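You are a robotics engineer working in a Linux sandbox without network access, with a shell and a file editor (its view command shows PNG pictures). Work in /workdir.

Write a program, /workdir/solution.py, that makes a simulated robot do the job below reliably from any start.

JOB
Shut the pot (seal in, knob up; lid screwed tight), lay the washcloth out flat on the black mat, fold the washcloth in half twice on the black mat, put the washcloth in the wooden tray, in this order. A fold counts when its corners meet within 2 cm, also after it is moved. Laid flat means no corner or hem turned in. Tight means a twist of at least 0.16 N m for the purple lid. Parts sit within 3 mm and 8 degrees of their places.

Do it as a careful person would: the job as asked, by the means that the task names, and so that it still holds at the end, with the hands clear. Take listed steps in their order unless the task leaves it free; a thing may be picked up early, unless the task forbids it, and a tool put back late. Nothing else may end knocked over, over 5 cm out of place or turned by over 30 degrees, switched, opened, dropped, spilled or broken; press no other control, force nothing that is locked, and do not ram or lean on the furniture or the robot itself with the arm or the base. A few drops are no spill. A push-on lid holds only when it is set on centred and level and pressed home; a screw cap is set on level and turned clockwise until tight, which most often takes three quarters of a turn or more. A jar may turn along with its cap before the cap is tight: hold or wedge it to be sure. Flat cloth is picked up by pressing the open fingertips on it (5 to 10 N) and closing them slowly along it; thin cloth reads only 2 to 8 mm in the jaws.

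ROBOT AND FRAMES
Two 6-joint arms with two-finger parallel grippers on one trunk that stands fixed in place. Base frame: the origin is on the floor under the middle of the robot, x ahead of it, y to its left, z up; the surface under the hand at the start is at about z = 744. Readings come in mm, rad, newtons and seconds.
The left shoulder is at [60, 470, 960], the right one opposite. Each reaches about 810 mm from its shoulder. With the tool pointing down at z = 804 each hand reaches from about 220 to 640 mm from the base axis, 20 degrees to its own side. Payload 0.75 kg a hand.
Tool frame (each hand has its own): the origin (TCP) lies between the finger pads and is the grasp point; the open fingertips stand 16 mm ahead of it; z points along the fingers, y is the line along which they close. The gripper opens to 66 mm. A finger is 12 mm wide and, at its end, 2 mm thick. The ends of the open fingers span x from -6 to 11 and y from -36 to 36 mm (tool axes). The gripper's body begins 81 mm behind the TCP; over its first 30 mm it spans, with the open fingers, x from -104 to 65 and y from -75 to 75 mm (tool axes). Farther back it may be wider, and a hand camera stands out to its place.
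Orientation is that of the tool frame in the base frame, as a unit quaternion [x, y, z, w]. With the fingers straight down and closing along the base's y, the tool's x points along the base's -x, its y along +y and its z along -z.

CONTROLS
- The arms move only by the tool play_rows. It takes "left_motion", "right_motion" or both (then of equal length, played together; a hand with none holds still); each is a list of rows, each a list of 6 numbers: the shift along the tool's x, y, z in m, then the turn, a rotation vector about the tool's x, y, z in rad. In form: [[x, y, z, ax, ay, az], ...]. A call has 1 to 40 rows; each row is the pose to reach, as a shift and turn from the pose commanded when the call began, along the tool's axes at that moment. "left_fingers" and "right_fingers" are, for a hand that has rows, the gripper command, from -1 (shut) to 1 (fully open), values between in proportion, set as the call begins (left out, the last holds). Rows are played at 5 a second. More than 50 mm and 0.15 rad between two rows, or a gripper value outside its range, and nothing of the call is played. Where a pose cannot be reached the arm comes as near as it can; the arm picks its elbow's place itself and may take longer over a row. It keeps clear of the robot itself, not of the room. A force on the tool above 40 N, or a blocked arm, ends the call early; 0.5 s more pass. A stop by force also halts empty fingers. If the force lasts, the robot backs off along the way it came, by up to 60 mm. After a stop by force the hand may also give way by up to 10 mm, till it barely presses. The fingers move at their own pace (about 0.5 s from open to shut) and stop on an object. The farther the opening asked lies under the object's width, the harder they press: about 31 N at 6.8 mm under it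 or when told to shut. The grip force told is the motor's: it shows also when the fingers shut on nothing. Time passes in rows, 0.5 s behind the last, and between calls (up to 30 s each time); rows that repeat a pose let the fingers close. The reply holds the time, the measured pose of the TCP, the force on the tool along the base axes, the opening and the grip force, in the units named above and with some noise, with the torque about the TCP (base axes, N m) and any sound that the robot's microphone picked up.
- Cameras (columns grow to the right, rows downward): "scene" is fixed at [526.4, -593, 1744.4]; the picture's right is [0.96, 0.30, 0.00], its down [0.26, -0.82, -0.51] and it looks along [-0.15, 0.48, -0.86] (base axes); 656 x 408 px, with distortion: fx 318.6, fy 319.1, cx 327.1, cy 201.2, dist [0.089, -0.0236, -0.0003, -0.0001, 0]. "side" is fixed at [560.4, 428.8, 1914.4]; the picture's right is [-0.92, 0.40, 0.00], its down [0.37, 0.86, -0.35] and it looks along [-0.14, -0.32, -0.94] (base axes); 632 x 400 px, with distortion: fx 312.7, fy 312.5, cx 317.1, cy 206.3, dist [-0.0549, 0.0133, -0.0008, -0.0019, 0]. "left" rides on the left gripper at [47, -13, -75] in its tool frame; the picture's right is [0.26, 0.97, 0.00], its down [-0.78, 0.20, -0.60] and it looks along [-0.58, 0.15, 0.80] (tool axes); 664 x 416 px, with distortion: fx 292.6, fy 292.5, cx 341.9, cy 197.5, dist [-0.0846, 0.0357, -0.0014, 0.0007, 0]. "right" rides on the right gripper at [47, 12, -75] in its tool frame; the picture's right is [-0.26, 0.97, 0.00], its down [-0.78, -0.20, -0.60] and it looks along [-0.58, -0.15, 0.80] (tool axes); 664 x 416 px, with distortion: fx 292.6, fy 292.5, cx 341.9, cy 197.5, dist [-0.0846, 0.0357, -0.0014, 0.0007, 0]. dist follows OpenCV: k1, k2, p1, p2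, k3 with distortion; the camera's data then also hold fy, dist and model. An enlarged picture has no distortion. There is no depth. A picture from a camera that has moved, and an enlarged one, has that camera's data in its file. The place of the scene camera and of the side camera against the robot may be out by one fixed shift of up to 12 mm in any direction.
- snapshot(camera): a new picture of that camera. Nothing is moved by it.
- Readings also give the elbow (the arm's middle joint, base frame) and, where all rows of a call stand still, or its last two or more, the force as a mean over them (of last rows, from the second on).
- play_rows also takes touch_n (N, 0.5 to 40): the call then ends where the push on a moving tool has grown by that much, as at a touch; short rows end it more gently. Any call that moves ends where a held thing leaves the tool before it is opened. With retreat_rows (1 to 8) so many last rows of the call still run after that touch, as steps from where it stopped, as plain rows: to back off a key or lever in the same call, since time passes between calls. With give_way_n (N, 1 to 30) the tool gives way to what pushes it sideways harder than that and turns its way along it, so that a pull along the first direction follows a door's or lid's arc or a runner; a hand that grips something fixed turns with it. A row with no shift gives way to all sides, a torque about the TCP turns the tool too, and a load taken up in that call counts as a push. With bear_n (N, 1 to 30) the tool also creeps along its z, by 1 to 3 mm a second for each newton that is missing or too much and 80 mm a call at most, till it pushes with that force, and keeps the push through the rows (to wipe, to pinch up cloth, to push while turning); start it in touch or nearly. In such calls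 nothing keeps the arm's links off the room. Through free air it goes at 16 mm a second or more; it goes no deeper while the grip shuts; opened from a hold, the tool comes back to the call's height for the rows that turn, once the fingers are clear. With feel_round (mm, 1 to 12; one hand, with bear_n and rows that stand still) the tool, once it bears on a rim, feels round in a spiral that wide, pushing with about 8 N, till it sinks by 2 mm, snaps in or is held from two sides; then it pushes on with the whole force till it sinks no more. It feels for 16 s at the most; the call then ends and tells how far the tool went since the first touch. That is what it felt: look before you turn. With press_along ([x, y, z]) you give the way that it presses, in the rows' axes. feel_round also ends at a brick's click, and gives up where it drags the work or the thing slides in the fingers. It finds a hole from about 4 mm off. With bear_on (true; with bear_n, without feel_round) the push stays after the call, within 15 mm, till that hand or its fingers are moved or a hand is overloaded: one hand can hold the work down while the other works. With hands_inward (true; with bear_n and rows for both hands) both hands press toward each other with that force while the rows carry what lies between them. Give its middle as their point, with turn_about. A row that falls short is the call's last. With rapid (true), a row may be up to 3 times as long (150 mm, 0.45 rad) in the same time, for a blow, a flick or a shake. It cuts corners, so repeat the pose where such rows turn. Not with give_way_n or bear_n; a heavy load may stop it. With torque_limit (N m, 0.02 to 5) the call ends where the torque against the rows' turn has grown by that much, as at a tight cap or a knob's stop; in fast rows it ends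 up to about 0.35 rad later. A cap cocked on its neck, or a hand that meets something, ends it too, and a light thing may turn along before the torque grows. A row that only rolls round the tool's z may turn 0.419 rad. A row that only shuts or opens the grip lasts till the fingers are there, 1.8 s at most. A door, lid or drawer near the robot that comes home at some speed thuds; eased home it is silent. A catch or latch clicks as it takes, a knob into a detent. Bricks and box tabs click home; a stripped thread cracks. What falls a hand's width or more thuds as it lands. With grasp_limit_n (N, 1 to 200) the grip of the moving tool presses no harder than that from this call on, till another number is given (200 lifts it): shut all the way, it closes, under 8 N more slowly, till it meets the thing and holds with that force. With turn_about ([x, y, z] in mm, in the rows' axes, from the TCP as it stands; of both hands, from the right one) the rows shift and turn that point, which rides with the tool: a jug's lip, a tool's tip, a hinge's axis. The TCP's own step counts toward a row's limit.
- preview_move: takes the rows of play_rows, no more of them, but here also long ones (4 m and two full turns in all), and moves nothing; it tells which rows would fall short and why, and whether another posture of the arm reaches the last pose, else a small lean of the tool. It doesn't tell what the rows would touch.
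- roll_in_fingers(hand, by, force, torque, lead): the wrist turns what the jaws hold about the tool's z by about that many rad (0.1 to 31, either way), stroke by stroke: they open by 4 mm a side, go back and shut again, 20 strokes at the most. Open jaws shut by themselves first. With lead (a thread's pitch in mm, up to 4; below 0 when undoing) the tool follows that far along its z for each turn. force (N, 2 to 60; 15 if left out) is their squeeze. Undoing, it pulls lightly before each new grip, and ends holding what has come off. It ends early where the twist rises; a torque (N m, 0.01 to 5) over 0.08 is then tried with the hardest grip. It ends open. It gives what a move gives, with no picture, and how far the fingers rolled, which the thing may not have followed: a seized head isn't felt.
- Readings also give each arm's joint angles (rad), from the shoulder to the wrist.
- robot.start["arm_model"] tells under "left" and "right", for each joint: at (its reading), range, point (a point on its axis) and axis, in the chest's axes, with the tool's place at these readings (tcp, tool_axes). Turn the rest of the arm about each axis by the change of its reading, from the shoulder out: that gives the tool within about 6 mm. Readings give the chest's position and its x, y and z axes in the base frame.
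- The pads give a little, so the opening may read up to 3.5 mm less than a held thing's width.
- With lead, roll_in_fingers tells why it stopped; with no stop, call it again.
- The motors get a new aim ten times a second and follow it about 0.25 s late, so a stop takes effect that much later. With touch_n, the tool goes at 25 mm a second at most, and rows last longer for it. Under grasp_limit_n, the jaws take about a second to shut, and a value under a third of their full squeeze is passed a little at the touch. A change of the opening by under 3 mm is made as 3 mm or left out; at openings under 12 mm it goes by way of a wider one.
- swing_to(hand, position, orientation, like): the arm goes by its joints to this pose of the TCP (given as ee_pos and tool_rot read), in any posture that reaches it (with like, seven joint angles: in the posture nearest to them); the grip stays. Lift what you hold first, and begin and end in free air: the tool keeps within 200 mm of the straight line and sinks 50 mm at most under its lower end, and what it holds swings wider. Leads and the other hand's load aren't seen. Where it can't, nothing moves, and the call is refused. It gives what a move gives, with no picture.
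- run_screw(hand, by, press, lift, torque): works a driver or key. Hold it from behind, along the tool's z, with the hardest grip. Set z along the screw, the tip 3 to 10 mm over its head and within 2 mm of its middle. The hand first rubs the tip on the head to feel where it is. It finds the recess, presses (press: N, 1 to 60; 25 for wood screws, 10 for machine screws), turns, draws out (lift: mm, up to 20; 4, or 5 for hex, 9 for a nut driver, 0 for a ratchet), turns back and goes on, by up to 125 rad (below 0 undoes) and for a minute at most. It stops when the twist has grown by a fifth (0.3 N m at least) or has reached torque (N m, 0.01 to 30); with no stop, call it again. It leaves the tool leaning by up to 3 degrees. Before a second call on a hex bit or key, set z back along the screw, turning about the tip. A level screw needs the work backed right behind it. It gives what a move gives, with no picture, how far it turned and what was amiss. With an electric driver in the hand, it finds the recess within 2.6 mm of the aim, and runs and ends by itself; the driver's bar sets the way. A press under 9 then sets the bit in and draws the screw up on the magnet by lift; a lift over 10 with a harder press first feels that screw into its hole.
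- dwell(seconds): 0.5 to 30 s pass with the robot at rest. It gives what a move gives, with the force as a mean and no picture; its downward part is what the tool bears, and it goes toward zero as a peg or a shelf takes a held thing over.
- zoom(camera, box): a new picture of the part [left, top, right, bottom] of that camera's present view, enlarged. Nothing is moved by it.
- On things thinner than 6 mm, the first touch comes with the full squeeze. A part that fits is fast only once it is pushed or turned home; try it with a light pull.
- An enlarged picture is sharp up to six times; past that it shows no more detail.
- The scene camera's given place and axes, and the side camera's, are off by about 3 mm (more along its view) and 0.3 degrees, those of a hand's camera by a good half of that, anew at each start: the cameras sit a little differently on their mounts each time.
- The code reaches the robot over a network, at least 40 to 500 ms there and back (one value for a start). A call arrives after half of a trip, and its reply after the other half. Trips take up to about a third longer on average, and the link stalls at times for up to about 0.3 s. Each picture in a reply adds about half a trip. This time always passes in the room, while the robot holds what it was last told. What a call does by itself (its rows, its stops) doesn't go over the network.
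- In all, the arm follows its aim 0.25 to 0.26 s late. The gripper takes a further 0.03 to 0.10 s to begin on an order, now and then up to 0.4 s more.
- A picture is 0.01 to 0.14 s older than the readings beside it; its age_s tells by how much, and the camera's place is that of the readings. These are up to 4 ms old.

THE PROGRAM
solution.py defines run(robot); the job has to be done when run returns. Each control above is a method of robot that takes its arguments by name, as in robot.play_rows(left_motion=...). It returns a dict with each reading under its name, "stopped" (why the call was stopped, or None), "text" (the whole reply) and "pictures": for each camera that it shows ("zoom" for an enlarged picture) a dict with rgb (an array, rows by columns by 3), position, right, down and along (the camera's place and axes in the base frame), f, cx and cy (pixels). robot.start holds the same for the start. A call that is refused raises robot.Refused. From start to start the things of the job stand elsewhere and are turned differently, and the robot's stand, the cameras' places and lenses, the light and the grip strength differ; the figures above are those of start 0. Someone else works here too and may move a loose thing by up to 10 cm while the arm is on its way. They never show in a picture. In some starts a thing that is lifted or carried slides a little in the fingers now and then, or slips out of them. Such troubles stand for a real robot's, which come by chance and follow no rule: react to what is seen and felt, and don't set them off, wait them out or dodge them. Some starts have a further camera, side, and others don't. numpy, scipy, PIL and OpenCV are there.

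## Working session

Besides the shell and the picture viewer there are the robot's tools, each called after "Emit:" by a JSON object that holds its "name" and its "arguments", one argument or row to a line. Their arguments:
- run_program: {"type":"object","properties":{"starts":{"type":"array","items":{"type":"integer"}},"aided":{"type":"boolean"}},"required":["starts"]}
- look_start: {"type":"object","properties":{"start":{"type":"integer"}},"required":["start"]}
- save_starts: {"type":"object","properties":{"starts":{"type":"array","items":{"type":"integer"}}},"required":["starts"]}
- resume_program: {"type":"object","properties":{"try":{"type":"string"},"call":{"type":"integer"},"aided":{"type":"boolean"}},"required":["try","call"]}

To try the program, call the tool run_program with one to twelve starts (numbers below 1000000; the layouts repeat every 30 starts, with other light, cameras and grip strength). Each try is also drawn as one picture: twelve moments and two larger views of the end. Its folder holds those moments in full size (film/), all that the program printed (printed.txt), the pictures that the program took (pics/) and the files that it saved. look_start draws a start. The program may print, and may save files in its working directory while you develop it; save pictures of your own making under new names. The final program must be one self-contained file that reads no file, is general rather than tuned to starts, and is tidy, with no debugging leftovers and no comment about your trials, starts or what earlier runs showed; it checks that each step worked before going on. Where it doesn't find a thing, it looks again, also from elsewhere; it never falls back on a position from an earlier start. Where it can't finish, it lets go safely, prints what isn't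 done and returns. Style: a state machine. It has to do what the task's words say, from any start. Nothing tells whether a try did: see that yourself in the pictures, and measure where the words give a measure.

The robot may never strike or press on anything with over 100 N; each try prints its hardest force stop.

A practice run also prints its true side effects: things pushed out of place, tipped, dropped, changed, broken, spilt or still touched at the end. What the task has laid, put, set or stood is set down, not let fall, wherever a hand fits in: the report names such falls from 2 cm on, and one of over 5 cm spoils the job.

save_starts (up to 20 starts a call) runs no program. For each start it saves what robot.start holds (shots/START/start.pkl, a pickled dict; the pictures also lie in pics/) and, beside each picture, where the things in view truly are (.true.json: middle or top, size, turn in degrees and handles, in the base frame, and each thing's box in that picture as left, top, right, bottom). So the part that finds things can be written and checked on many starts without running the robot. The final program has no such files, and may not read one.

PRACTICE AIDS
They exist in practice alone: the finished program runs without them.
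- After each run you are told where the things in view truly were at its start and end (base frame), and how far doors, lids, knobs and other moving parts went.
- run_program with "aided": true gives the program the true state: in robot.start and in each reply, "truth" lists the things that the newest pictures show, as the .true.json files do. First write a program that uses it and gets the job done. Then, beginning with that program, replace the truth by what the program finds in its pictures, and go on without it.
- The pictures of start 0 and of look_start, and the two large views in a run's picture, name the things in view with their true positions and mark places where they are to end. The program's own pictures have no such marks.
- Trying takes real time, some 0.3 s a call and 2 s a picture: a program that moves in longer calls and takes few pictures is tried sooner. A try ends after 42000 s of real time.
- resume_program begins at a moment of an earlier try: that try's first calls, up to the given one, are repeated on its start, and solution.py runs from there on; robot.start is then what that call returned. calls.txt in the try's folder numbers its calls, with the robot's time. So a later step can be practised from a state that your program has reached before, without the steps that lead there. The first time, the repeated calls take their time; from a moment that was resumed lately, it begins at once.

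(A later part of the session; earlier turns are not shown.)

```bash
cd /workdir && cat src/90_main.py src/dev.py && cat exp/n2.py
```

```text
class Job:
    """The state machine. Each state does one step, checks it and returns the next state."""

    STEPS = ("shut the pot", "lay the washcloth flat", "fold the washcloth twice", "put the washcloth in the tray")
    # For each state: how often it may be entered, and the state to go on with after trouble in it.
    STATES = {
        "survey": (3, "survey"),
        "look_into_pot": (10, "look_into_pot"),
        "insert_seal": (5, "look_into_pot"),
        "press_seal": (4, "look_into_pot"),
        "set_lid_on": (5, "set_lid_on"),
        "turn_lid": (10, "turn_lid"),
        "find_cloth": (20, "find_cloth"),
        "judge_cloth": (40, "find_cloth"),
        "trail": (16, "find_cloth"),
        "stretch": (12, "find_cloth"),
        "lay": (12, "find_cloth"),
        "fold_once": (6, "find_cloth"),
        "fold_twice": (5, "find_cloth"),
        "stow": (4, "find_cloth"),
    }

    def __init__(self, robot):
        self.rig = Rig(robot)
        self.pot = self.cloth = None
        self.entered = dict.fromkeys(self.STATES, 0)
        self.steps_done = 0
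        self.lid_turned = 0.0
        self.mends = 0

    def run(self, state="survey"):
        while state is not None and self.entered[state] < self.STATES[state][0]:
            enter_state(self, state)  # DEV
            self.entered[state] += 1
            try:
                state = getattr(self, state)()
            except Trouble as trouble:
                print(f"{state}: {trouble}")
                note_trouble(self, state, trouble)  # DEV
                self.let_go()
                state = self.STATES[state][1]
        self.let_go()
        park(self.rig)
        left = self.STEPS[self.steps_done:]
        print("Not done: " + "; ".join(left) if left else "Done.")

    def let_go(self):
        """Sets down what the hands hold."""
        try:
            if self.cloth is not None:
                self.cloth.hands.set_down(self.cloth.mat)
            elif self.pot is not None:
                self.pot.put_back()
        except Trouble as trouble:
            print(f"letting go: {trouble}")

    def survey(self):
        rig = self.rig
        mat = find_mat(rig.first["scene"])
        if mat is None:
            park(rig)
            mat = find_mat(rig.look("scene"))
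        if mat is None:
            raise Trouble("the mat was not found")
        note_mat(rig, mat)  # DEV
        if not calibrate_arms(rig, mat):
            raise Trouble("the hands' cameras do not agree on the mat")
        park(rig)
        walls = table_ends([rig.first["scene"], rig.look("scene")], mat) + [5, 22]
        log("walls", walls - mat.centre)  # DEV
        for arm in rig.arms:
            arm.walls = walls
        self.pot = PotWork(rig, mat)
        if PARAMS.get("skip_pot"): return skip_pot(self)  # DEV
        return "look_into_pot"

    def look_into_pot(self):
        empty = self.pot.find_open_pot()
        self.pot.make_room()
        return "insert_seal" if empty else "press_seal"

    def insert_seal(self):
        self.pot.insert_seal()
        return "look_into_pot"

    def press_seal(self):
        self.pot.press_seal()
        return "set_lid_on"

    def set_lid_on(self):
        self.pot.pot = self.pot.hover(POT, self.pot.pot)
        self.pot.set_lid_on()
        return "turn_lid"

    def turn_lid(self):
        turned, resisted = self.pot.turn_lid()
        self.lid_turned += turned
        if not resisted or self.lid_turned < 1.5 * np.pi:
            return "turn_lid"
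        self.steps_done = 1
        self.cloth = ClothWork(self.rig, self.pot.mat, self.pot.hover(CAPPED_POT, self.pot.pot))
        return "find_cloth"

    def find_cloth(self):
        self.steps_done = 1
        self.cloth.look()
        return "judge_cloth"

    def judge_cloth(self):
        """Picks the least that will get the cloth flat; two mends in a row that fail mean starting afresh."""
        cloth = self.cloth
        if cloth.lies_flat:
            self.steps_done = 2
            return "fold_once"
        self.mends += 1
        if self.mends <= 4 and cloth.view.area > 0.6 * CLOTH_SIDE ** 2 and cloth.take_hem():
            return "lay"
        return "trail"

    def trail(self):
        self.mends = 0
        self.cloth.pick_up()
        if self.cloth.trail():
            return "stretch"
        self.let_go()
        return "find_cloth"

    def stretch(self):
        self.cloth.stretch()
        self.cloth.take_neighbour()
        return "lay"

    def lay(self):
        self.cloth.lay()
        return "judge_cloth"

    def fold_once(self):
        self.mends = 0
        self.cloth.fold_once()
        return "fold_twice"

    def fold_twice(self):
        self.cloth.fold_twice()
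        self.steps_done = 3
        return "stow"

    def stow(self):
        self.cloth.stow()
        self.cloth.check_stowed()
        self.steps_done = 4
        return None


def run(robot):
    return dev_run(robot)  # DEV
    Job(robot).run()
import pickle, time, io, traceback  # DEV
np.set_printoptions(precision=1, suppress=True, linewidth=220)  # DEV
_DEV = dict(calls=0, t=0.0, truth={}, f=None, quiet=False, t0=time.time())  # DEV
TRUTH = _DEV['truth']  # DEV
def log(*a):  # DEV
    if _DEV['quiet']: print(*a); return  # DEV
    if _DEV['f'] is None: _DEV['f'] = open('log.txt', 'w')  # DEV
    a = [round(float(x), 2) if isinstance(x, (float, np.floating)) else x for x in a]  # DEV
    print('[%d %.0fs]' % (_DEV['calls'], _DEV['t']), *a, file=_DEV['f'], flush=True)  # DEV
def note_reply(control, args, r):  # DEV
    _DEV['reply'] = r; _DEV['calls'] += 1; _DEV['t'] = r.get('time', _DEV['t'])  # DEV
    for t in r.get('truth') or []: TRUTH[t['name']] = t  # DEV
    if r.get('stopped'): log('   stopped:', r['stopped'])  # DEV
    extra = {k: v for k, v in r.items() if not (k in ('stopped', 'text', 'time', 'truth', 'pictures', 'taken', 'arm_model', 'stops so far') or k.startswith(('left_', 'right_', 'chest')) or 'joints allow' in k or 'of its own' in k)}  # DEV
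    if extra: log('   told:', extra)  # DEV
def note_picture(camera, p):  # DEV
    d = {k: v for k, v in vars(p).items() if k not in ('rgb', 'colour', 'hidden')}  # DEV
    d = {k: (v.p, v.R) if isinstance(v, Pose) else v for k, v in d.items()}  # DEV
    p.number = _DEV['calls']  # DEV
    _DEV.setdefault('pics', {})[_DEV['calls']] = dict(d, camera=camera, truth=dict(TRUTH), rgb=cv2.imencode('.png', p.rgb)[1] if _DEV.get('keep') else None, hidden=cv2.imencode('.png', (p.hidden > .5).astype(np.uint8))[1] if _DEV.get('keep') else None)  # DEV
def keep(name, value):  # DEV
    pickle.dump(value, open(name + '.pkl', 'wb'))  # DEV
def dump(name, rgb):  # DEV
    if not _DEV['quiet']: cv2.imwrite('d%03d_%s.jpg' % (_DEV['calls'], name), np.nan_to_num(rgb).astype(np.uint8)[..., ::-1])  # DEV
def finish_dev():  # DEV
    keep('pics', _DEV.get('pics', {})); keep('lags', _DEV.get('lags', [])); log('real seconds', time.time() - _DEV['t0'])  # DEV
def checkpoint(name, thing):  # DEV
    import copyreg  # DEV
    class P(pickle.Pickler):  # DEV
        def persistent_id(self, o):  # DEV
            if o is _DEV.get('robot'): return 'robot'  # DEV
            if isinstance(o, type) and globals().get(o.__name__) is o and o.__module__ == Pose.__module__: return o.__name__  # DEV
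    P(open('ck_%s.pkl' % name, 'wb')).dump((thing, _DEV['calls'], dict(TRUTH))); log('checkpoint', name)  # DEV
def restore(path):  # DEV
    class U(pickle.Unpickler):  # DEV
        def persistent_load(self, i): return _DEV.get('robot') if i == 'robot' else globals()[i]  # DEV
    thing, _DEV['calls'], t = U(open(path, 'rb')).load(); TRUTH.update(t)  # DEV
    return thing  # DEV
def dump_view(v, pictures, seen, z):  # DEV
    plan = v.plan; ims = [np.nan_to_num(plan.draw(p, z, p.rgb.astype(np.float32))) * (0.4 + 0.6 * s[..., None]) for p, s in zip(pictures, seen)]  # DEV
    ims = [np.ascontiguousarray(i.astype(np.uint8)) for i in ims]  # DEV
    if v.found:  # DEV
        for im in ims:  # DEV
            cv2.polylines(im, [plan.cell(v.outline).round().astype(np.int32)], True, (255, 0, 0), 1)  # DEV
            for c in v.corners + v.true_corners:  # DEV
                q = plan.cell(c.place).astype(int).tolist(); cv2.circle(im, q, 4, (0, 255, 0) if c.score > .45 else (255, 0, 255), 1)  # DEV
                cv2.putText(im, '%.1f' % c.score, (q[0] + 5, q[1]), 0, .35, (255, 255, 255))  # DEV
        x = plan.cell(v.outline); a = np.maximum(x.min(0).astype(int) - 30, 0); b = x.max(0).astype(int) + 30  # DEV
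        ims = [i[a[1]:b[1], a[0]:b[0]] for i in ims]  # DEV
        log('view area %.2f' % (v.area / 90000), [(c.place.round().astype(int).tolist(), int(np.degrees(c.angle)), round(float(c.score), 1), c.hems) for c in v.true_corners])  # DEV
    v.image = np.hstack(ims); dump('view', v.image)  # DEV
def dump_round(part, picture, foot):  # DEV
    im = picture.rgb.copy()  # DEV
    for r, h in part.circles:  # DEV
        for q in picture.project(foot + r * part.RING + h * UP)[::2]: cv2.circle(im, tuple(q.round().astype(int).tolist()), 1, (0, 255, 0), -1)  # DEV
    _DEV['round'] = im; dump(part.name.replace(' ', '_'), im)  # DEV
def note_lag(arm, lag, end, path, bad):  # DEV
    e = np.linalg.lstsq(arm.jacobian(arm.reading), arm.reading.twist_to(end), rcond=None)[0]  # DEV
    _DEV.setdefault('lags', []).append(dict(n=_DEV['calls'], arm=arm.name, old=arm.lag, new=lag, e=e, rows=len(path), rest=sum(p is path[-1] for p in path) - 1, bad=bool(bad) or bool(arm.strain.any()), p=arm.reading.p, q=_DEV['reply'].get(arm.name + '_joint angles')))  # DEV
PARAMS = {}  # DEV
class Halt(Exception): pass  # DEV
def true_corners(rig): return np.array(TRUTH['washcloth']['own_corners']) + rig.off  # DEV
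def note_mat(rig, mat): rig.off = np.r_[mat.centre - TRUTH['black mat']['top'][:2], 0] if 'black mat' in TRUTH else np.zeros(3); log('mat', mat.centre, np.degrees(mat.yaw), 'off', rig.off)  # DEV
def corner_error(rig, p):  # DEV
    if 'washcloth' not in TRUTH: return None  # DEV
    d = p - true_corners(rig)[:, :2]; return d[np.argmin(np.linalg.norm(d, axis=1))]  # DEV
def hang_truth(rig, tip):  # DEV
    if 'washcloth' in TRUTH: c = true_corners(rig); return 'true', round(tip[2] - c[:, 2].min()), 'held at', np.sort(np.linalg.norm(c - tip, axis=1)).round()  # DEV
def log_cloth(rig, look=False):  # DEV
    if 'washcloth' not in TRUTH: return  # DEV
    if look: show_hands(rig, 'end', 90)  # DEV
    c = true_corners(rig); t = TRUTH['washcloth']; d = np.linalg.norm(c[:, None] - c, axis=2)  # DEV
    line = ('cloth', (c - [0, 0, MAT_Z]).round(0).astype(int).tolist(), 'open', t['lies_open'], 'top', t['top_z'] - MAT_Z, 'pairs %.0f all %.0f' % (min(max(d[0, 1], d[2, 3]), max(d[0, 3], d[1, 2])), d.max()))  # DEV
    if line != _DEV.get('line'): log(*line)  # DEV
    _DEV['line'] = line  # DEV
def show_hands(rig, name, half):  # DEV
    if not PARAMS.get('peek'): return  # DEV
    box = np.array([a.pose.tip + [x * half, y * half * .5, z] for a in rig.arms for x in (-1, 1) for y in (-1, 1) for z in (MAT_Z - a.pose.tip[2], 0)])  # DEV
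    dump(name, rig.look_at('scene', box).rgb)  # DEV
def peek(rig, arms):  # DEV
    if not PARAMS.get('peek'): return  # DEV
    ims = []  # DEV
    for a in arms:  # DEV
        box = np.array([a.pose.tip + a.pose.R @ [x * 20, y * 32, 0] for x in (-1, 1) for y in (-1, 1)]); ims.append(cv2.resize(rig.look_at(a.name, box).rgb, (332, 208)))  # DEV
    dump('peek', np.hstack(ims)); log_cloth(rig)  # DEV
def rel(rig, what):  # DEV
    if 'washcloth' not in TRUTH or not PARAMS.get('peek'): return  # DEV
    rig.look('scene', [300, 180, 360, 220]); c = true_corners(rig) - [0, 0, MAT_Z]  # DEV
    if not hasattr(rig, 'order') or what == 'flat':  # DEV
        if what != 'flat': return  # DEV
        m = c.mean(0); rig.order = [int(np.argmax((c - m)[:, :2] @ d)) for d in ([1, -1], [-1, -1], [-1, 1], [1, 1])]  # DEV
    c = c[rig.order]; r = lambda v: str(v.round().astype(int).tolist()).replace(' ', ''); d = np.linalg.norm(c[:, None] - c, axis=2)  # DEV
    if what == 'flat' or d[0, 1] < 80: log('REL', what, *(rig.order if what == 'flat' else ()), 'BR', r(c[0]), 'TR-BR', r(c[1] - c[0]), 'BL', r(c[3]), 'TL-BL', r(c[2] - c[3]), *(('BL-BR', r(c[3] - c[0]), 'ALL %.1f' % d.max(), 'xy %.1f' % np.linalg.norm(c[:, None, :2] - c[:, :2], axis=2).max()) if d.max() < 100 else ()))  # DEV
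def shots(rig, name, places, half=45):  # DEV
    if not PARAMS.get('peek'): return  # DEV
    boxes = [np.array([[p[0] + a * half, p[1] + b * half, z] for a in (-1, 1) for b in (-1, 1) for z in (744, 770)]) for p in places]  # DEV
    dump(name, np.hstack([cv2.resize(rig.look_at('scene', box).rgb[:, 120:540], (250, 247)) for box in boxes]))  # DEV
def enter_state(job, state):  # DEV
    log('STATE', state, job.entered[state] + 1)  # DEV
    if state in ('look_into_pot', 'press_seal', 'set_lid_on', 'turn_lid') or (state == 'find_cloth' and not job.entered[state]):  # DEV
        for n in ('body butter pot', 'white seal', 'purple lid'):  # DEV
            if n in TRUTH: t = TRUTH[n]; log('  T', n[-4:], t.get('centre'), 'yaw', t.get('yaw'), 'tilt', t.get('tilt'), t.get('foot_top_z'))  # DEV
    if state in PARAMS.get('halt_at', ()) and _DEV.get('begun') or _DEV['t'] - _DEV['t_first'] > PARAMS.get('halt_time', 1e9): raise Halt(state)  # DEV
    _DEV['begun'] = True  # DEV
    if PARAMS.get('checkpoints') and state not in ('survey', 'look_into_pot', 'press_seal'):  # DEV
        r = job.rig.call('dwell', seconds=0.5); name = '%03d_%s' % (_DEV['calls'], state); checkpoint(name, (job, state))  # DEV
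        open('ck.idx', 'a').write(repr((name, r['time'], list(r['left_ee_pos']) + list(r['right_ee_pos']))) + '\n')  # DEV
def note_trouble(job, state, trouble):  # DEV
    log('TROUBLE', state, trouble)  # DEV
    if PARAMS.get('peek'): dump('trouble', job.rig.look('scene').rgb); log_cloth(job.rig)  # DEV
    if state in PARAMS.get('halt_trouble', ()): raise Halt(state)  # DEV
def skip_pot(job):  # DEV
    job.cloth = ClothWork(job.rig, job.pot.mat, np.array(TRUTH['body butter pot']['centre']) + job.rig.off); return 'find_cloth'  # DEV
def variant():  # DEV
    import glob, os  # DEV
    Q = eval(open('/workdir/queue.txt').read())  # DEV
    n = len(set(os.path.basename(d)[:3] for d in glob.glob('/workdir/runs/*') if os.path.basename(d)[:3] >= Q[0] and os.path.exists(d + '/log.txt') and os.path.realpath(d) != os.path.realpath('.')))  # DEV
    log('VAR', n, Q[1 + n]); return Q[1 + n]  # DEV
def dev_run(robot):  # DEV
    import glob, os  # DEV
    _DEV['robot'] = robot; _DEV['keep'] = PARAMS.get('keep', True); s = robot.start; _DEV['t_first'] = s.get('time', 0)  # DEV
    try:  # DEV
        if s.get('time', 0) < 1:  # DEV
            note_reply('start', {}, s); _DEV['calls'] = 0; job, state = Job(robot), 'survey'  # DEV
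        else:  # DEV
            here = np.r_[s['left_ee_pos'], s['right_ee_pos']]  # DEV
            found = [(abs(t - s['time']) + np.abs(here - p).max(), os.path.dirname(f) + '/ck_%s.pkl' % n) for f in glob.glob('/workdir/runs/*/ck.idx') for n, t, p in map(eval, open(f))]  # DEV
            job, state = restore(min(found)[1]); _DEV['t'] = s['time']; log('resumed', min(found))  # DEV
        if PARAMS.get('queue'): PARAMS.update(variant())  # DEV
        for k, v in PARAMS.items():  # DEV
            if k in globals().get('F', ()): F[k] = v  # DEV
            if '.' in k: setattr(globals()[k.split('.')[0]], k.split('.')[1], v)  # DEV
        if 'experiment' in globals(): return experiment(job)  # DEV
        job.run(PARAMS.get('state', state)); log('END steps', job.steps_done)  # DEV
    except Halt as h: log('HALT', h)  # DEV
    except Exception: log(traceback.format_exc()); print('EXC')  # DEV
    finally: finish_dev()  # DEV
F = dict(back=22, fwd=22, at=80, ld=2.5, rd=1, mode='both', lift=95, roll=0.4, stow=0, rt=0.35, sd=12, sw=50)
def snap(rig, name, centre, half=110):
    box = np.array([[centre[0] + a * half, centre[1] + b * half * .6, z] for a in (-1, 1) for b in (-1, 1) for z in (744, 800)])
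    dump(name, rig.look_at('scene', box).rgb); rel(rig, name)
def slide(rig, hand, pinch, start, distance):
    arm, way = hand.arm, at_height(pinch.inward, 0.0); aim = distance; sign = np.sign(distance - (arm.pose.tip - start) @ way)
    for _ in range(3):
        if rig.move({arm: arm.pushing(pinch.pose.shifted(aim * way), 1.8 * sign * way - 3 * UP)}, speed=30, rest=2, touching=True): raise Trouble('stopped')
        short = distance - (arm.pose.tip - start) @ way
        log("  slid", arm.pose.tip - start, arm.force)
        if abs(short) < 4: break
        aim += short
def experiment(job):
    self = job.cloth; rig = job.rig; hands = self.hands
    sheet, left, right = self.sheet, self.left, self.right
    rel(rig, 'start')
    edge, spine = Spot.between(sheet.far_right, sheet.far_left), Spot.between(sheet.near_left, sheet.near_right)
    def plan(hand, spot):
        if hand is left:
            return hand.plan_ridge(spot, F['ld'], 1.5, -1, 0.15)
        return hand.plan_ridge(spot, F['rd'], 3, 1, length(plan(left, edge).stance[4:]) + F['rt'])
    spine = self.look_closely({right: spine}, plan, CLOTH_Z + 2)[right]
    press = Pinch(stance(edge.place + F['at'] * edge.inward, 3.5, 0.0, (0.25, 0.6)), 0.0, edge.inward, press=4.0)
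    hands.hover({right: press}); hands.land({right: press}); start = right.arm.pose.tip
    slide(rig, right, press, start, F['back'])
    edge = self.look_closely({left: edge}, plan, CLOTH_Z)[left]
    snap(rig, 'back', edge.place)
    pinch = plan(left, edge); hands.land({left: pinch})
    slide(rig, right, press, start, F['back'] - F['fwd'])
    here = Pose(right.arm.pose.p, press.pose.R); rig.move({right.arm: [here.shifted(5 * UP), here.shifted([-30, -30, 50])]}, speed=60)
    snap(rig, 'forward', edge.place)
    pinches = {left: pinch}
    if F['mode'] == 'both':
        pinches[right] = plan(right, spine); hands.hover({right: pinches[right]}); hands.land({right: pinches[right]})
    for hand, p in pinches.items(): hand.pinch, hand.nip = p, p.nip
    rig.shut([h.arm for h in pinches], 30)
    for hand, p in pinches.items(): hand.stance = np.r_[hand.place - MAT_Z * UP, p.stance[3:]]; log('shut', hand.arm.name, hand.arm.opening)
    peek(rig, [h.arm for h in pinches]); rel(rig, 'pinched')
    if F['mode'] != 'both':
        width = 146 - F['ld']
        hands.carry([{left: left.stance + [-(width - np.sqrt(width ** 2 - F['lift'] ** 2)), 0, F['lift'], 0, 0, -F['roll']]}], 80, rest=2)
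        p = right.plan_ridge(spine, F['sd'], 1.25, 1, F['rt']); hands.hover({right: p})
        view = self.see(['right'], spine.place + 20 * spine.inward, 80)
        near = view.outline[view.clear & (np.abs((view.outline - spine.place) @ across(spine.inward)) < 30)]; depth = (near - spine.place) @ spine.inward
        tip = near[depth < depth.min() + 2].mean(axis=0); log('tip', tip - spine.place)
        snap(rig, 'tent', spine.place + 70 * spine.inward)
        p = right.plan_ridge(Spot(spine.place + depth.min() * spine.inward, spine.inward), F['sd'], 1.25, 1, F['rt']); p.opening = F['sw']; hands.pinch({right: p}); rel(rig, 'spine')
        span = length(left.stance[:3] - right.stance[:3]); log('span', span); span = 146 - F['ld'] - F['sd'] - 4
        hands.carry([{left: np.r_[right.stance[:2] + span * spine.inward, F['lift'], left.stance[3:]], right: np.r_[right.stance[:2], F['lift'], right.stance[3:5], F['roll']]}], 80)
        for h in (left, right): h.stance = h.stance.copy()
        hands.raised = lambda hs, by: {h: np.r_[h.stance[:2], max(by, F['lift']), h.stance[3:]] for h in hs}
    else:
        hands.carry([{left: left.stance + [0, 0, 40, 0, 0, -F['roll']], right: right.stance + [0, 0, 40, 0, 0, F['roll']]}], 80)
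        hands.raised = lambda hs, by: {h: np.r_[h.stance[:2], by, h.stance[3:]] for h in hs}
    end = np.array([sheet.middle[0], -25.0])
    self.lay_fold(end, self.RIGHTWARDS)
    self.look(end - 60 * self.RIGHTWARDS, 150)
    rel(rig, "fold2"); shots(rig, "fold2", self.sheet.places)
    if F['stow']: self.stow(); self.check_stowed()
```

```bash
cd /workdir && cat src/30_arm.py
```

```text
class Arm:
    """One arm: its geometry, its calibration and the play that friction gives its joints."""

    PLAY = np.array([1.2, 10.5, 6.5, 0.8, 3.2, 2.4]) / 1000
    STIFFNESS = np.array([72, 265, 227, 47, 78, 12]) * 1000.0
    # Joint offsets, sag, shoulder shift, link lengths, and the camera mount's turn and shift.
    SPREAD = np.r_[0.02, 0.015, 0.015, 0.06, 0.06, 0.08, [0.008] * 3, 10, 10, 5, 2.5, 2.5, [0.005] * 3, [1.5] * 3]
    STRETCH = 575.0
    BODY = np.array([[x, y, z] for x, y in ((-104, -35), (-104, 35), (65, -40), (65, 40), (0, -75), (0, 75))
                     for z in (-81, -140)], float)

    def __init__(self, name, start):
        model = start["arm_model"][name]
        points = np.array(model["point"], float)
        self.name = name
        self.side = 1.0 if name == LEFT else -1.0
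        self.shoulder = np.array(start["chest position"]) + points[1]
        self.upper, self.fore = length(points[3] - points[1]), length(points[5] - points[3])
        self.hand = length(model["tcp"] - points[5])
        self.calibration = np.zeros(len(self.SPREAD))
        self.lag = np.zeros(6)
        self.strain = np.zeros(6)
        self.fingers = None
        self.walls = np.full(2, np.inf)
        self.read(start)
        self.mount = self.reading.inverse() @ Picture(start["pictures"][name]).pose

    def read(self, reply):
        rotation = Rotation.from_quat(reply[self.name + "_tool_rot"]).as_matrix()
        self.reading = Pose(reply[self.name + "_ee_pos"], rotation)
        self.opening = reply[self.name + "_opening"]
        self.force = np.array(reply.get(self.name + "_mean force", reply[self.name + "_force"]))
        self.moment = np.array(reply[self.name + "_moment"])

    @property
    def pose(self):
        return self.true_pose(self.reading)

    def wrist(self, pose):
        return pose.p - self.hand * pose.R[:, 2]

    def joints(self, pose):
        """The six joint axes, and a point on each, with the tool at this pose."""
        wrist = self.wrist(pose)
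        span = wrist - self.shoulder
        pitch = unit([-span[1], span[0], 0.0])
        distance = min(length(span), self.upper + self.fore - 1)
        bend = np.arccos((self.upper ** 2 + distance ** 2 - self.fore ** 2) / (2 * self.upper * distance))
        elbow = self.shoulder + self.upper * turn(-bend * pitch) @ unit(span)
        forearm = unit(wrist - elbow)
        axes = np.array([UP, pitch, pitch, forearm, unit(np.cross(forearm, pose.R[:, 2])), pose.R[:, 2]])
        return axes, np.array([self.shoulder, self.shoulder, elbow, wrist, wrist, wrist])

    def jacobian(self, pose):
        axes, points = self.joints(pose)
        return np.hstack([axes, np.cross(axes, pose.p - points)]).T

    def true_pose(self, reading, calibration=None, joints=None):
        x = self.calibration if calibration is None else calibration
        axes, points = joints or self.joints(reading)
        load = (points[3] + reading.p) / 2
        levers = (np.cross(load - points, -UP) * axes).sum(axis=1) / 400
        angles = x[:6] + np.array([0, x[6], x[7], x[8], x[8], 0]) * levers
        p, R = reading.p, reading.R
        for axis, point, angle in zip(axes[::-1], points[::-1], angles[::-1]):
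            joint = turn(axis * angle)
            p, R = point + joint @ (p - point), joint @ R
        return Pose(p + x[9:12] + x[12] * unit(points[2] - points[1]) + x[13] * axes[3], R)

    def reading_for(self, pose, rounds=3):
        reading = pose
        for _ in range(rounds):
            reading = reading @ self.true_pose(reading).inverse() @ pose
        return reading

    def true_mount(self, calibration=None):
        x = self.calibration if calibration is None else calibration
        return self.mount.twisted(x[14:20])

    def place_picture(self, picture):
        """Gives a picture from this hand its calibrated pose."""
        if not hasattr(picture, "reading"):
            picture.reading = picture.pose @ self.mount.inverse()
        picture.tool = self.true_pose(picture.reading)
        picture.pose = picture.tool @ self.true_mount()

    def calibrate(self, pictures, mat, reaches):
        """Fits the calibration to the mat's edges; returns how many edge points agree."""
        joints = [self.joints(picture.reading) for picture in pictures]
        for reach in reaches:
            matches = [mat.match_edge(picture, reach) for picture in pictures]

            def misses(x):
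                mount = self.true_mount(x)
                return np.concatenate([match.misses(self.true_pose(match.picture.reading, x, j) @ mount)
                                       for match, j in zip(matches, joints)])

            self.calibration = robust_fit(misses, self.SPREAD, self.calibration, max(1.5, reach / 8), rounds=3)
            for picture in pictures:
                self.place_picture(picture)
        errors = np.abs(misses(self.calibration))
        log("calibrate", self.name, len(errors), (errors < 1.5).sum(), np.median(errors).round(2), np.degrees(self.calibration[:9]), self.calibration[9:14], np.degrees(self.calibration[14:17]), self.calibration[17:])  # DEV
        return int((errors < 1.5).sum())

    def reaches(self, pose, stretch=STRETCH):
        body = pose.p + self.BODY @ pose.R.T
        if (length(self.wrist(pose) - self.shoulder) > stretch + 40
                or (body[:, :2] > self.walls - 8).any() or body[:, 2].min() < MAT_Z + 15):
            return False
        reading = self.reading_for(pose, 1)
        axes, points = self.joints(reading)
        span = points[3] - self.shoulder
        roll = np.arccos(np.clip(axes[4] @ reading.R[:, 1], -1, 1))
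        bend = np.arccos(axes[3] @ axes[5])
        return (length(span) < stretch and length(span[:2]) > 120
                and points[2, 2] - self.shoulder[2] > 0.185 * self.upper
                and 0.3 < bend < 2.05 and roll < 2.8 and axes[4] @ axes[1] > 0.3)

    def balls(self):
        """Centres and radii of balls that fill the arm as it stands."""
        pose = self.pose
        points = self.joints(pose)[1]
        chain = [(points[1], 70), (points[2], 65), (points[3], 60), (pose.p - 120 * pose.R[:, 2], 105),
                 (pose.p - 45 * pose.R[:, 2], 55), (pose.tip, 8 + self.opening / 2)]
        return [(a + (b - a) * t, r + (s - r) * t)
                for (a, r), (b, s) in zip(chain, chain[1:]) for t in np.linspace(0, 1, 8)]

    def azimuth(self, point):
        return bearing(np.asarray(point)[:2] - self.shoulder[:2])

    def roll(self, pose):
        """The hand's yaw, were it not leaning, from the arm's own heading."""
        upright = turn(tilt_of(pose.R) * unit(np.cross(pose.R[:, 2], -UP))) @ pose.R
        return wrap(bearing(-upright[:, 0]) - self.azimuth(pose.p))

    def pushing(self, pose, force):
        """The pose to aim at for the soft joints to push with this force at the fingertips of pose."""
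        jacobian = self.jacobian(pose)
        torques = jacobian.T @ np.r_[np.cross(pose.tip - pose.p, force), force]
        return pose.twisted(jacobian @ (torques / self.STIFFNESS))

    @property
    def aim(self):
        """Where the hand would be if it touched nothing."""
        return self.true_pose(self.reading.twisted(self.strain))

    @property
    def command(self):
        """What the motors were last told, as a reading."""
        free = self.reading.twisted(self.strain)
        return free.twisted(self.jacobian(free) @ self.lag)

    def rows(self, poses):
        """Rows that lead through these poses, with each joint's play taken up, and the play that is left."""
        previous, command = self.reading.twisted(self.strain), self.command
        lag, rows = self.lag, [np.zeros(6)]
        for pose in poses:
            reading = self.reading_for(pose)
            jacobian = self.jacobian(reading)
            change = np.linalg.lstsq(jacobian, previous.twist_to(reading), rcond=None)[0]
            lag = np.clip(lag + change * self.PLAY / 0.0006, -self.PLAY, self.PLAY)
            row = command.inverse() @ reading.twisted(jacobian @ lag)
            spin = rotation_vector(row.R)
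            spin += 2 * np.pi * unit(spin) * np.round((rows[-1][3:] - spin) @ unit(spin) / (2 * np.pi))
            step = np.r_[row.p / 1000, spin] - rows[-1]
            rows.append(rows[-1] + step / max(1, length(step[:3]) / 0.049, length(step[3:]) / 0.147))
            previous = reading
        return np.round(rows[1:], 5).tolist(), lag


class Rig:
    """The robot: calibrated moves and pictures."""

    def __init__(self, robot):
        self.robot = robot
        self.left, self.right = Arm(LEFT, robot.start), Arm(RIGHT, robot.start)
        self.arms = (self.left, self.right)
        self.first = {name: Picture(data) for name, data in robot.start["pictures"].items()}
        self.fixed = {name: picture.pose for name, picture in self.first.items() if name not in (LEFT, RIGHT)}
        self.reply = robot.start

    def other(self, arm):
        return self.right if arm is self.left else self.left

    def call(self, control, **arguments):
        try:
            self.reply = getattr(self.robot, control)(**arguments)
        except self.robot.Refused as refusal:
            raise Trouble(f"{control} was refused: {refusal}") from refusal
        note_reply(control, arguments, self.reply)  # DEV
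        if LEFT + "_ee_pos" in self.reply:
            for arm in self.arms:
                arm.read(self.reply)
        return self.reply

    def play(self, paths, openings=None, touching=False, **options):
        """Plays a pose a row for each arm in paths; returns why it stopped early, if it did."""
        count = max(len(path) for path in paths.values())
        for first in range(0, count, 40):
            arguments, lags, ends = dict(options), {}, {}
            for arm, path in paths.items():
                poses = (path + path[-1:] * (count - len(path)))[first:first + 40]
                arguments[arm.name + "_motion"], lags[arm] = arm.rows(poses)
                ends[arm] = arm.reading_for(poses[-1])
                if openings and arm in openings:
                    arguments[arm.name + "_fingers"] = float(np.clip(2 * openings[arm] / FULL_OPENING - 1, -1, 1))
            reply = self.call("play_rows", **arguments)
            stopped = reply["stopped"] or next((key for key in reply if "out of reach" in key), None)
            for arm in paths:
                note_lag(arm, lags[arm], ends[arm], paths[arm], touching or stopped)  # DEV
                if not stopped:
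                    arm.lag, arm.strain = lags[arm], touching * arm.reading.twist_to(ends[arm])
                elif "row's line" in stopped:
                    arm.lag = lags[arm]
                else:
                    arm.lag, arm.strain = np.zeros(6), np.zeros(6)
            if stopped:
                return stopped
        return None

    def move(self, goals, speed=170.0, rest=0, **options):
        """Leads each arm in straight legs through its goal or list of goals, all in step."""
        legs = {arm: [arm.aim] + (goal if isinstance(goal, list) else [goal]) for arm, goal in goals.items()}
        count = max(len(stops) for stops in legs.values())
        paths = {arm: [] for arm in goals}
        for k in range(1, count):
            starts = {arm: stops[min(k - 1, len(stops) - 1)] for arm, stops in legs.items()}
            twists = {arm: starts[arm].twist_to(stops[min(k, len(stops) - 1)]) for arm, stops in legs.items()}
            rows = max(max(length(t[3:]) / (speed / 5), length(t[:3]) / 0.12) for t in twists.values())
            rows = max(1, int(np.ceil(rows)))
            for arm in goals:
                paths[arm] += [starts[arm].twisted(twists[arm] * i / rows) for i in range(1, rows + 1)]
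        return self.play({arm: path + path[-1:] * rest for arm, path in paths.items()}, **options)

    def settle(self, arm, pose, tolerance=1.2, **options):
        """Moves the hand to pose and corrects what it falls short by."""
        for _ in range(3):
            stopped = self.move({arm: pose}, rest=2, **options)
            log("   settle", arm.pose.twist_to(pose)[3:], np.degrees(arm.pose.twist_to(pose)[:3]))  # DEV
            if stopped or length(arm.pose.p - pose.p) < tolerance:
                break
        return stopped

    def press(self, arm, pose, force):
        """Presses down on what the hand meets at pose, till about that force is read."""
        asked = 0.4 * force
        for _ in range(6):
            stopped = self.move({arm: arm.pushing(pose, -asked * UP)}, speed=40, rest=2, touching=True)
            log("   press", asked, arm.force, pose.twist_to(arm.pose)[3:])  # DEV
            if stopped or force - arm.force[2] < 2.0:
                break
            asked += 0.55 * (force - arm.force[2])
        return stopped

    def ease(self, arms):
        """Takes the push off without moving the hands."""
        motions = {}
        for arm in arms:
            row = arm.command.inverse() @ arm.reading
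            whole = np.r_[row.p / 1000, rotation_vector(row.R)]
            motions[arm.name + "_motion"] = [(whole * share).tolist() for share in (0.25, 0.5, 0.75, 1.0)]
            arm.lag, arm.strain = np.zeros(6), np.zeros(6)
        self.call("play_rows", **motions)

    def shut(self, arms, force=200, rows=3):
        """Shuts the fingers where they stand."""
        aims = {arm: arm.reading.twisted(arm.strain) for arm in arms}
        self.still(arms, rows, {arm: 0 for arm in arms}, grasp_limit_n=force)
        for arm in arms:
            arm.strain = arm.reading.twist_to(aims[arm])

    def still(self, arms, rows=1, openings=None, **options):
        """Rows that stand still, to work the fingers or to bear on something."""
        for arm in arms:
            options[arm.name + "_motion"] = [[0.0] * 6] * rows
            if openings and arm in openings:
                options[arm.name + "_fingers"] = float(np.clip(2 * openings[arm] / FULL_OPENING - 1, -1, 1))
        return self.call("play_rows", **options)["stopped"]

    def look(self, camera, box=None):
        """A picture, enlarged if a box is given, with its calibrated pose."""
        if box is None:
            data = self.call("snapshot", camera=camera)["pictures"][camera]
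        else:
            data = self.call("zoom", camera=camera, box=[int(round(v)) for v in box])["pictures"]["zoom"]
        picture = Picture(data, self.first[camera].table_colour)
        if camera in self.fixed:
            picture.pose = self.fixed[camera]
        else:
            getattr(self, camera).place_picture(picture)
        self.mark_hidden(camera, picture)
        note_picture(camera, picture)  # DEV
        return picture

    def mark_hidden(self, camera, picture):
        """Marks the pixels in which the robot itself shows."""
        picture.hidden = np.zeros(picture.rgb.shape[:2], np.float32)
        for arm in self.arms:
            if arm.name != camera:
                for centre, radius in arm.balls():
                    depth = (centre - picture.pose.p) @ picture.pose.R[:, 2]
                    if depth > radius:
                        pixel = picture.project(centre).astype(int).tolist()
                        cv2.circle(picture.hidden, pixel, int(picture.focal[0] * radius / depth), 1.0, -1)
            elif arm.fingers is not None:
                pixels = np.indices(picture.size).T
                whole = self.first[camera].project(picture.pose.p + picture.rays(pixels), picture.pose)
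                picture.hidden = np.fmax(picture.hidden, picture.sample(whole, arm.fingers))

    def look_at(self, camera, points):
        """The part of a camera's view that holds these points, enlarged."""
        first = self.first[camera]
        if camera in self.fixed:
            pose = self.fixed[camera]
        else:
            pose = getattr(self, camera).pose @ getattr(self, camera).true_mount()
        pixels = np.clip(first.project(points, pose), 0, first.size)
        low, high = pixels.min(axis=0), pixels.max(axis=0)
        if (high - low).min() < 12:
            return self.look(camera)
        return self.look(camera, np.r_[low, high])
```

```bash
cd /workdir && cat src/60_clothview.py
```

```text
CLOTH_SIDE = 296.0
CLOTH_Z = MAT_Z + 1.5
FIRST_STRIPE, STRIPE_PITCH = 30.0, 60.0


def yellowness(colour):
    return -0.5 * colour[..., 0] + 2 * colour[..., 1]


def cloth_masks(colour, step):
    """Where a plan shows cloth, and where it shows the cloth's white stripes."""
    yellow = cv2.morphologyEx((yellowness(colour) > 0.62).astype(np.uint8), cv2.MORPH_OPEN, disc(2 / step))
    white = (colour[..., 2] > -0.05) & (colour[..., 0] < -0.2) & ~is_wood(colour)
    white &= cv2.dilate(yellow, disc(10 / step)) > 0
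    cloth = cv2.morphologyEx(yellow | white, cv2.MORPH_CLOSE, disc(7 / step))
    return cv2.morphologyEx(cloth, cv2.MORPH_OPEN, disc(2 / step)) > 0, (cloth > 0) & (yellow == 0)


def fit_line(points):
    """A point on the line, its direction from the first point to the last, and the largest miss."""
    middle = points.mean(axis=0)
    direction = np.linalg.svd(points - middle)[2][0]
    direction = direction * np.sign(direction @ (points[-1] - points[0]) + 1e-9)
    return middle, direction, np.abs((points - middle) @ across(direction)).max()


def crossing(a, along_a, b, along_b):
    return a + along_a * ((b - a) @ across(along_b)) / (along_a @ across(along_b) + 1e-9)


class Spot:
    """A place on a straight stretch of the cloth's rim, and the way into the cloth from there."""

    def __init__(self, place, inward):
        self.place, self.inward = place, inward

    @staticmethod
    def between(first, second):
        """The middle of the side that runs anticlockwise from one corner to the other."""
        return Spot((first.place + second.place) / 2, across(unit(second.place - first.place)))

    def seen_in(self, view):
        """This spot, shifted in or out to where the rim lies in another view; None if that is not there."""
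        offsets = view.outline[view.clear] - self.place
        depths = (offsets @ self.inward)[np.abs(offsets @ across(self.inward)) < 45]
        depths = depths[np.abs(depths) < 22]
        return Spot(self.place + np.median(depths) * self.inward, self.inward) if len(depths) > 8 else None


class Edge(Spot):
    """A place on the cloth's outline."""

    def __init__(self, view, index):
        super().__init__(view.along(index, 0), across(unit(view.along(index, 16) - view.along(index, -16))))

    def seen_in(self, view):
        """The same edge in another view; None if it is not there."""
        distances = np.linalg.norm(view.outline - self.place, axis=1)
        edges = (Edge(view, index) for index in np.argsort(distances) if view.clear[index] and distances[index] < 22)
        return next((edge for edge in edges if edge.inward @ self.inward > 0.7), None)


class Corner:
    """A sharp bend of the cloth's outline.

    Its score tells how much it is like a flat corner of the hem, striped which leg the stripes run along,
    and gap how much of its tip is missing."""

    def __init__(self, view, index, span=np.arange(6, 35, 2)):
        lines = [fit_line(view.along(index, way * span)) for way in (1, -1)]
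        self.view, self.index = view, index
        self.legs = np.array([line[1] for line in lines])
        self.angle = np.arccos(np.clip(self.legs[0] @ self.legs[1], -1, 1))
        self.inward = unit(self.legs.sum(axis=0))
        self.place = crossing(*lines[0][:2], *lines[1][:2])
        self.gap = float(np.linalg.norm(view.outline - self.place, axis=1).min())
        if self.gap > 25:
            self.place, self.gap = view.outline[index], 25.0
        self.hems = [view.straight_run(index, way) for way in (1, -1)]
        square = abs(self.angle - np.pi / 2) < 0.35 and max(line[2] for line in lines) < 4
        patterns = [self.pattern(view, *legs) for legs in (self.legs, self.legs[::-1])]
        self.score = max(patterns) if square else 0.0
        self.striped = int(np.argmax(patterns))

    def seen_in(self, view):
        """The nearest corner like this one in another view, a true one if there is any; None if the cloth is gone."""
        for corners in (view.true_corners, view.corners):
            near = [c for c in corners if length(c.place - self.place) < 32 and c.inward @ self.inward > 0.6]
            if near:
                return min(near, key=lambda corner: length(corner.place - self.place))
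        return self if np.linalg.norm(view.outline - self.place, axis=1).min() < 12 else None

    @property
    def tip(self):
        """The spot to scoop it by, across its very end."""
        return Spot(self.place + (self.gap - 6) * (6 < self.gap < 25) * self.inward, self.inward)

    def leg_along(self, way):
        return int(np.argmax(self.legs @ way))

    def beside(self, leg, distance=22.0):
        """The spot on one of its hems, this far from the tip."""
        normal = across(self.legs[leg])
        return Spot(self.place + distance * self.legs[leg], normal * np.sign(normal @ self.inward))

    def pattern(self, view, along, other):
        """The share of a stripe along one hem that is white, less the share of white beside it."""
        def white(offsets):
            places = self.place + np.arange(6, 43, 4)[:, None, None] * along + np.array(offsets)[:, None] * other
            return view.at(view.stripes, places).mean()

        return max(white(stripe + np.array([-2, 0, 2])) - 2 * white(stripe + np.array([-21, -17, -13, 13, 17]))
                   for stripe in FIRST_STRIPE + np.array([-3, 0, 3]))


class SheetCorner(Corner):
    """The corner that lies farthest in a direction, from the hems' course beside it."""

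    def __init__(self, view, direction):
        super().__init__(view, int(np.argmax(view.outline @ direction)), np.arange(16, 71, 2))

    def seen_in(self, view):
        """This corner, shifted to where its hems lie in another view; None if they are not there."""
        offsets, normals, misses = view.outline[view.clear] - self.place, across(self.legs), []
        for leg, normal in zip(self.legs, normals):
            beside = (offsets @ normal)[(np.abs(offsets @ leg - 32) < 16) & (np.abs(offsets @ normal) < 14)]
            if len(beside) < 5:
                return None
            misses.append(np.median(beside))
        shifted = copy(self)
        shifted.place = self.place + np.linalg.lstsq(normals, misses, rcond=0.3)[0]
        return shifted


class ClothView:
    """The cloth as pictures show it from above: what all of them have as cloth at height z."""

    def __init__(self, plan, pictures, z=CLOTH_Z):
        self.plan = plan
        quiet, _DEV['nodump'] = _DEV.get('nodump'), True  # DEV
        self.parts = [ClothView(plan, [picture], z) for picture in pictures] if len(pictures) > 1 else []
        _DEV['nodump'] = quiet  # DEV
        seen = np.array([plan.draw(picture, z, picture.hidden) < 0.5 for picture in pictures])
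        masks, stripes = np.swapaxes([cloth_masks(plan.draw(picture, z), plan.step) for picture in pictures], 0, 1)
        self.stripes = ((stripes & seen).sum(axis=0) / np.maximum(seen.sum(axis=0), 1)).astype(np.float32)
        self.unseen = cv2.dilate((~seen.any(axis=0)).astype(np.float32), disc(4 / plan.step))
        mask = (masks & seen).any(axis=0) & (masks | ~seen).all(axis=0)
        contours = cv2.findContours(mask.astype(np.uint8), cv2.RETR_EXTERNAL, cv2.CHAIN_APPROX_NONE)[0]
        contour = max(contours, key=cv2.contourArea, default=None)
        self.area = 0.0 if contour is None else cv2.contourArea(contour) * plan.step ** 2
        self.found = self.area > 1200
        self.corners = []
        if self.found:
            self.mask = cv2.drawContours(np.zeros(plan.shape, np.uint8), [contour], -1, 1, -1) > 0
            self.middle = plan.xy[self.mask].mean(axis=0)
            self.trace(plan.place(contour[:, 0]))
            self.corners = [Corner(self, index) for index in self.bends()]
        if not quiet: dump_view(self, pictures, seen, z)  # DEV

    def trace(self, points):
        """The outline, a point every 2 mm, anticlockwise."""
        if (across(points - self.middle) * (np.roll(points, -1, axis=0) - points)).sum() < 0:
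            points = points[::-1]
        points = np.mean([np.roll(points, k, axis=0) for k in range(-1, 2)], axis=0)
        run = np.r_[0, np.cumsum(np.linalg.norm(np.diff(points, axis=0, append=points[:1]), axis=1))]
        marks = np.arange(0, run[-1], 2.0)
        self.outline = np.column_stack([np.interp(marks, run[:-1], c, period=run[-1]) for c in points.T])
        self.clear = self.at(self.unseen, self.outline[None])[0] < 0.5

    def at(self, image, places):
        cells = self.plan.cell(places).astype(np.float32)
        return cv2.remap(image, cells[..., 0], cells[..., 1], cv2.INTER_LINEAR, borderMode=cv2.BORDER_REPLICATE)

    def along(self, index, distance):
        return self.outline[(index + np.round(np.asarray(distance) / 2).astype(int)) % len(self.outline)]

    def bends(self):
        """Where the outline is in clear view and turns outwards most sharply."""
        ahead = unit(np.roll(self.outline, -10, axis=0) - self.outline)
        behind = unit(self.outline - np.roll(self.outline, 10, axis=0))
        bend = np.arctan2((across(behind) * ahead).sum(axis=1), (behind * ahead).sum(axis=1))
        near = range(-10, 11)
        sharpest = bend >= np.max([np.roll(bend, k) for k in near], axis=0)
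        return np.flatnonzero(sharpest & (bend > 0.8) & np.all([np.roll(self.clear, k) for k in near], axis=0))

    def straight_run(self, index, way):
        """How far the outline runs on from a corner without a kink."""
        for distance in range(24, int(CLOTH_SIDE), 6):
            first, last = (self.along(index, way * np.array([start, start + 16])) for start in (8, distance))
            if (unit(first[1] - first[0]) @ unit(last[1] - last[0]) < 0.9
                    or not self.clear[(index + way * (distance + 16) // 2) % len(self.clear)]):
                break
        return distance + 6

    @property
    def true_corners(self):
        """The corners of the hem that show in this view or in one of its pictures, the clearest first."""
        found = []
        for corner in sorted(chain(self.corners, *(part.corners for part in self.parts)), key=lambda c: -c.score):
            if corner.score > 0.45 and all(length(corner.place - other.place) > 20 for other in found):
                found.append(corner)
        return found


class Sheet:
    """The outline taken as a four-sided sheet: its corners anticlockwise from the far left, its sides and its fill."""

    def __init__(self, view):
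        angle = wrap(np.radians(cv2.minAreaRect(view.outline.astype(np.float32))[2]), np.pi / 2)
        self.corners = [SheetCorner(view, heading(angle + (2 * k + 1) * np.pi / 4)) for k in range(4)]
        self.far_left, self.near_left, self.near_right, self.far_right = self.corners
        self.places = np.array([corner.place for corner in self.corners])
        self.middle, self.turn = self.places.mean(axis=0), angle
        self.sides = np.linalg.norm(self.places - np.roll(self.places, -1, axis=0), axis=1)
        self.fill = view.area / max(cv2.contourArea(self.places.astype(np.float32)), 1.0)
        self.gaps = np.array([corner.gap for corner in self.corners])
        self.shown = view.clear.mean()
        log("sheet", self.middle, "sides", self.sides, "fill %.3f" % self.fill, "gaps", self.gaps, "shown", self.shown, "turn", np.degrees(angle), "scores", [round(float(c.score), 1) for c in self.corners])  # DEV

    def measures(self, depth, width, under, over, gap):
        """Whether it is a full rectangle of this depth and width, give or take."""
        misses = self.sides - [depth, width, depth, width]
        return bool(misses.min() > -under and misses.max() < over and abs(self.fill - 1) < 0.05
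                    and self.gaps.max() < gap and self.shown > 0.85)


def hanging_length(picture, tip):
    """How far the cloth hangs down from tip; 0 if it does not."""
    step = 2.0
    sideways = at_height(across(unit((tip - picture.pose.p)[:2])), 0.0)
    drops, offsets = np.arange(0, tip[2] - MAT_Z, step), np.arange(-200, 201, step)
    pixels = picture.project(tip - drops[:, None, None] * UP + offsets[:, None] * sideways)
    cloth = cloth_masks(picture.sample(pixels), step)[0]
    labels = cv2.connectedComponents(cloth.astype(np.uint8))[1]
    below = labels[(drops > 20) & (drops < 120)][:, np.abs(offsets) < 50]
    dump('hang', picture.sample(pixels, picture.rgb.astype(np.float32)) * (0.6 + 0.4 * cloth[..., None]))  # DEV
    if (below > 0).mean() < 0.15:
        return 0.0
    return float(drops[(labels == np.bincount(below[below > 0]).argmax()).any(axis=1)].max())
```

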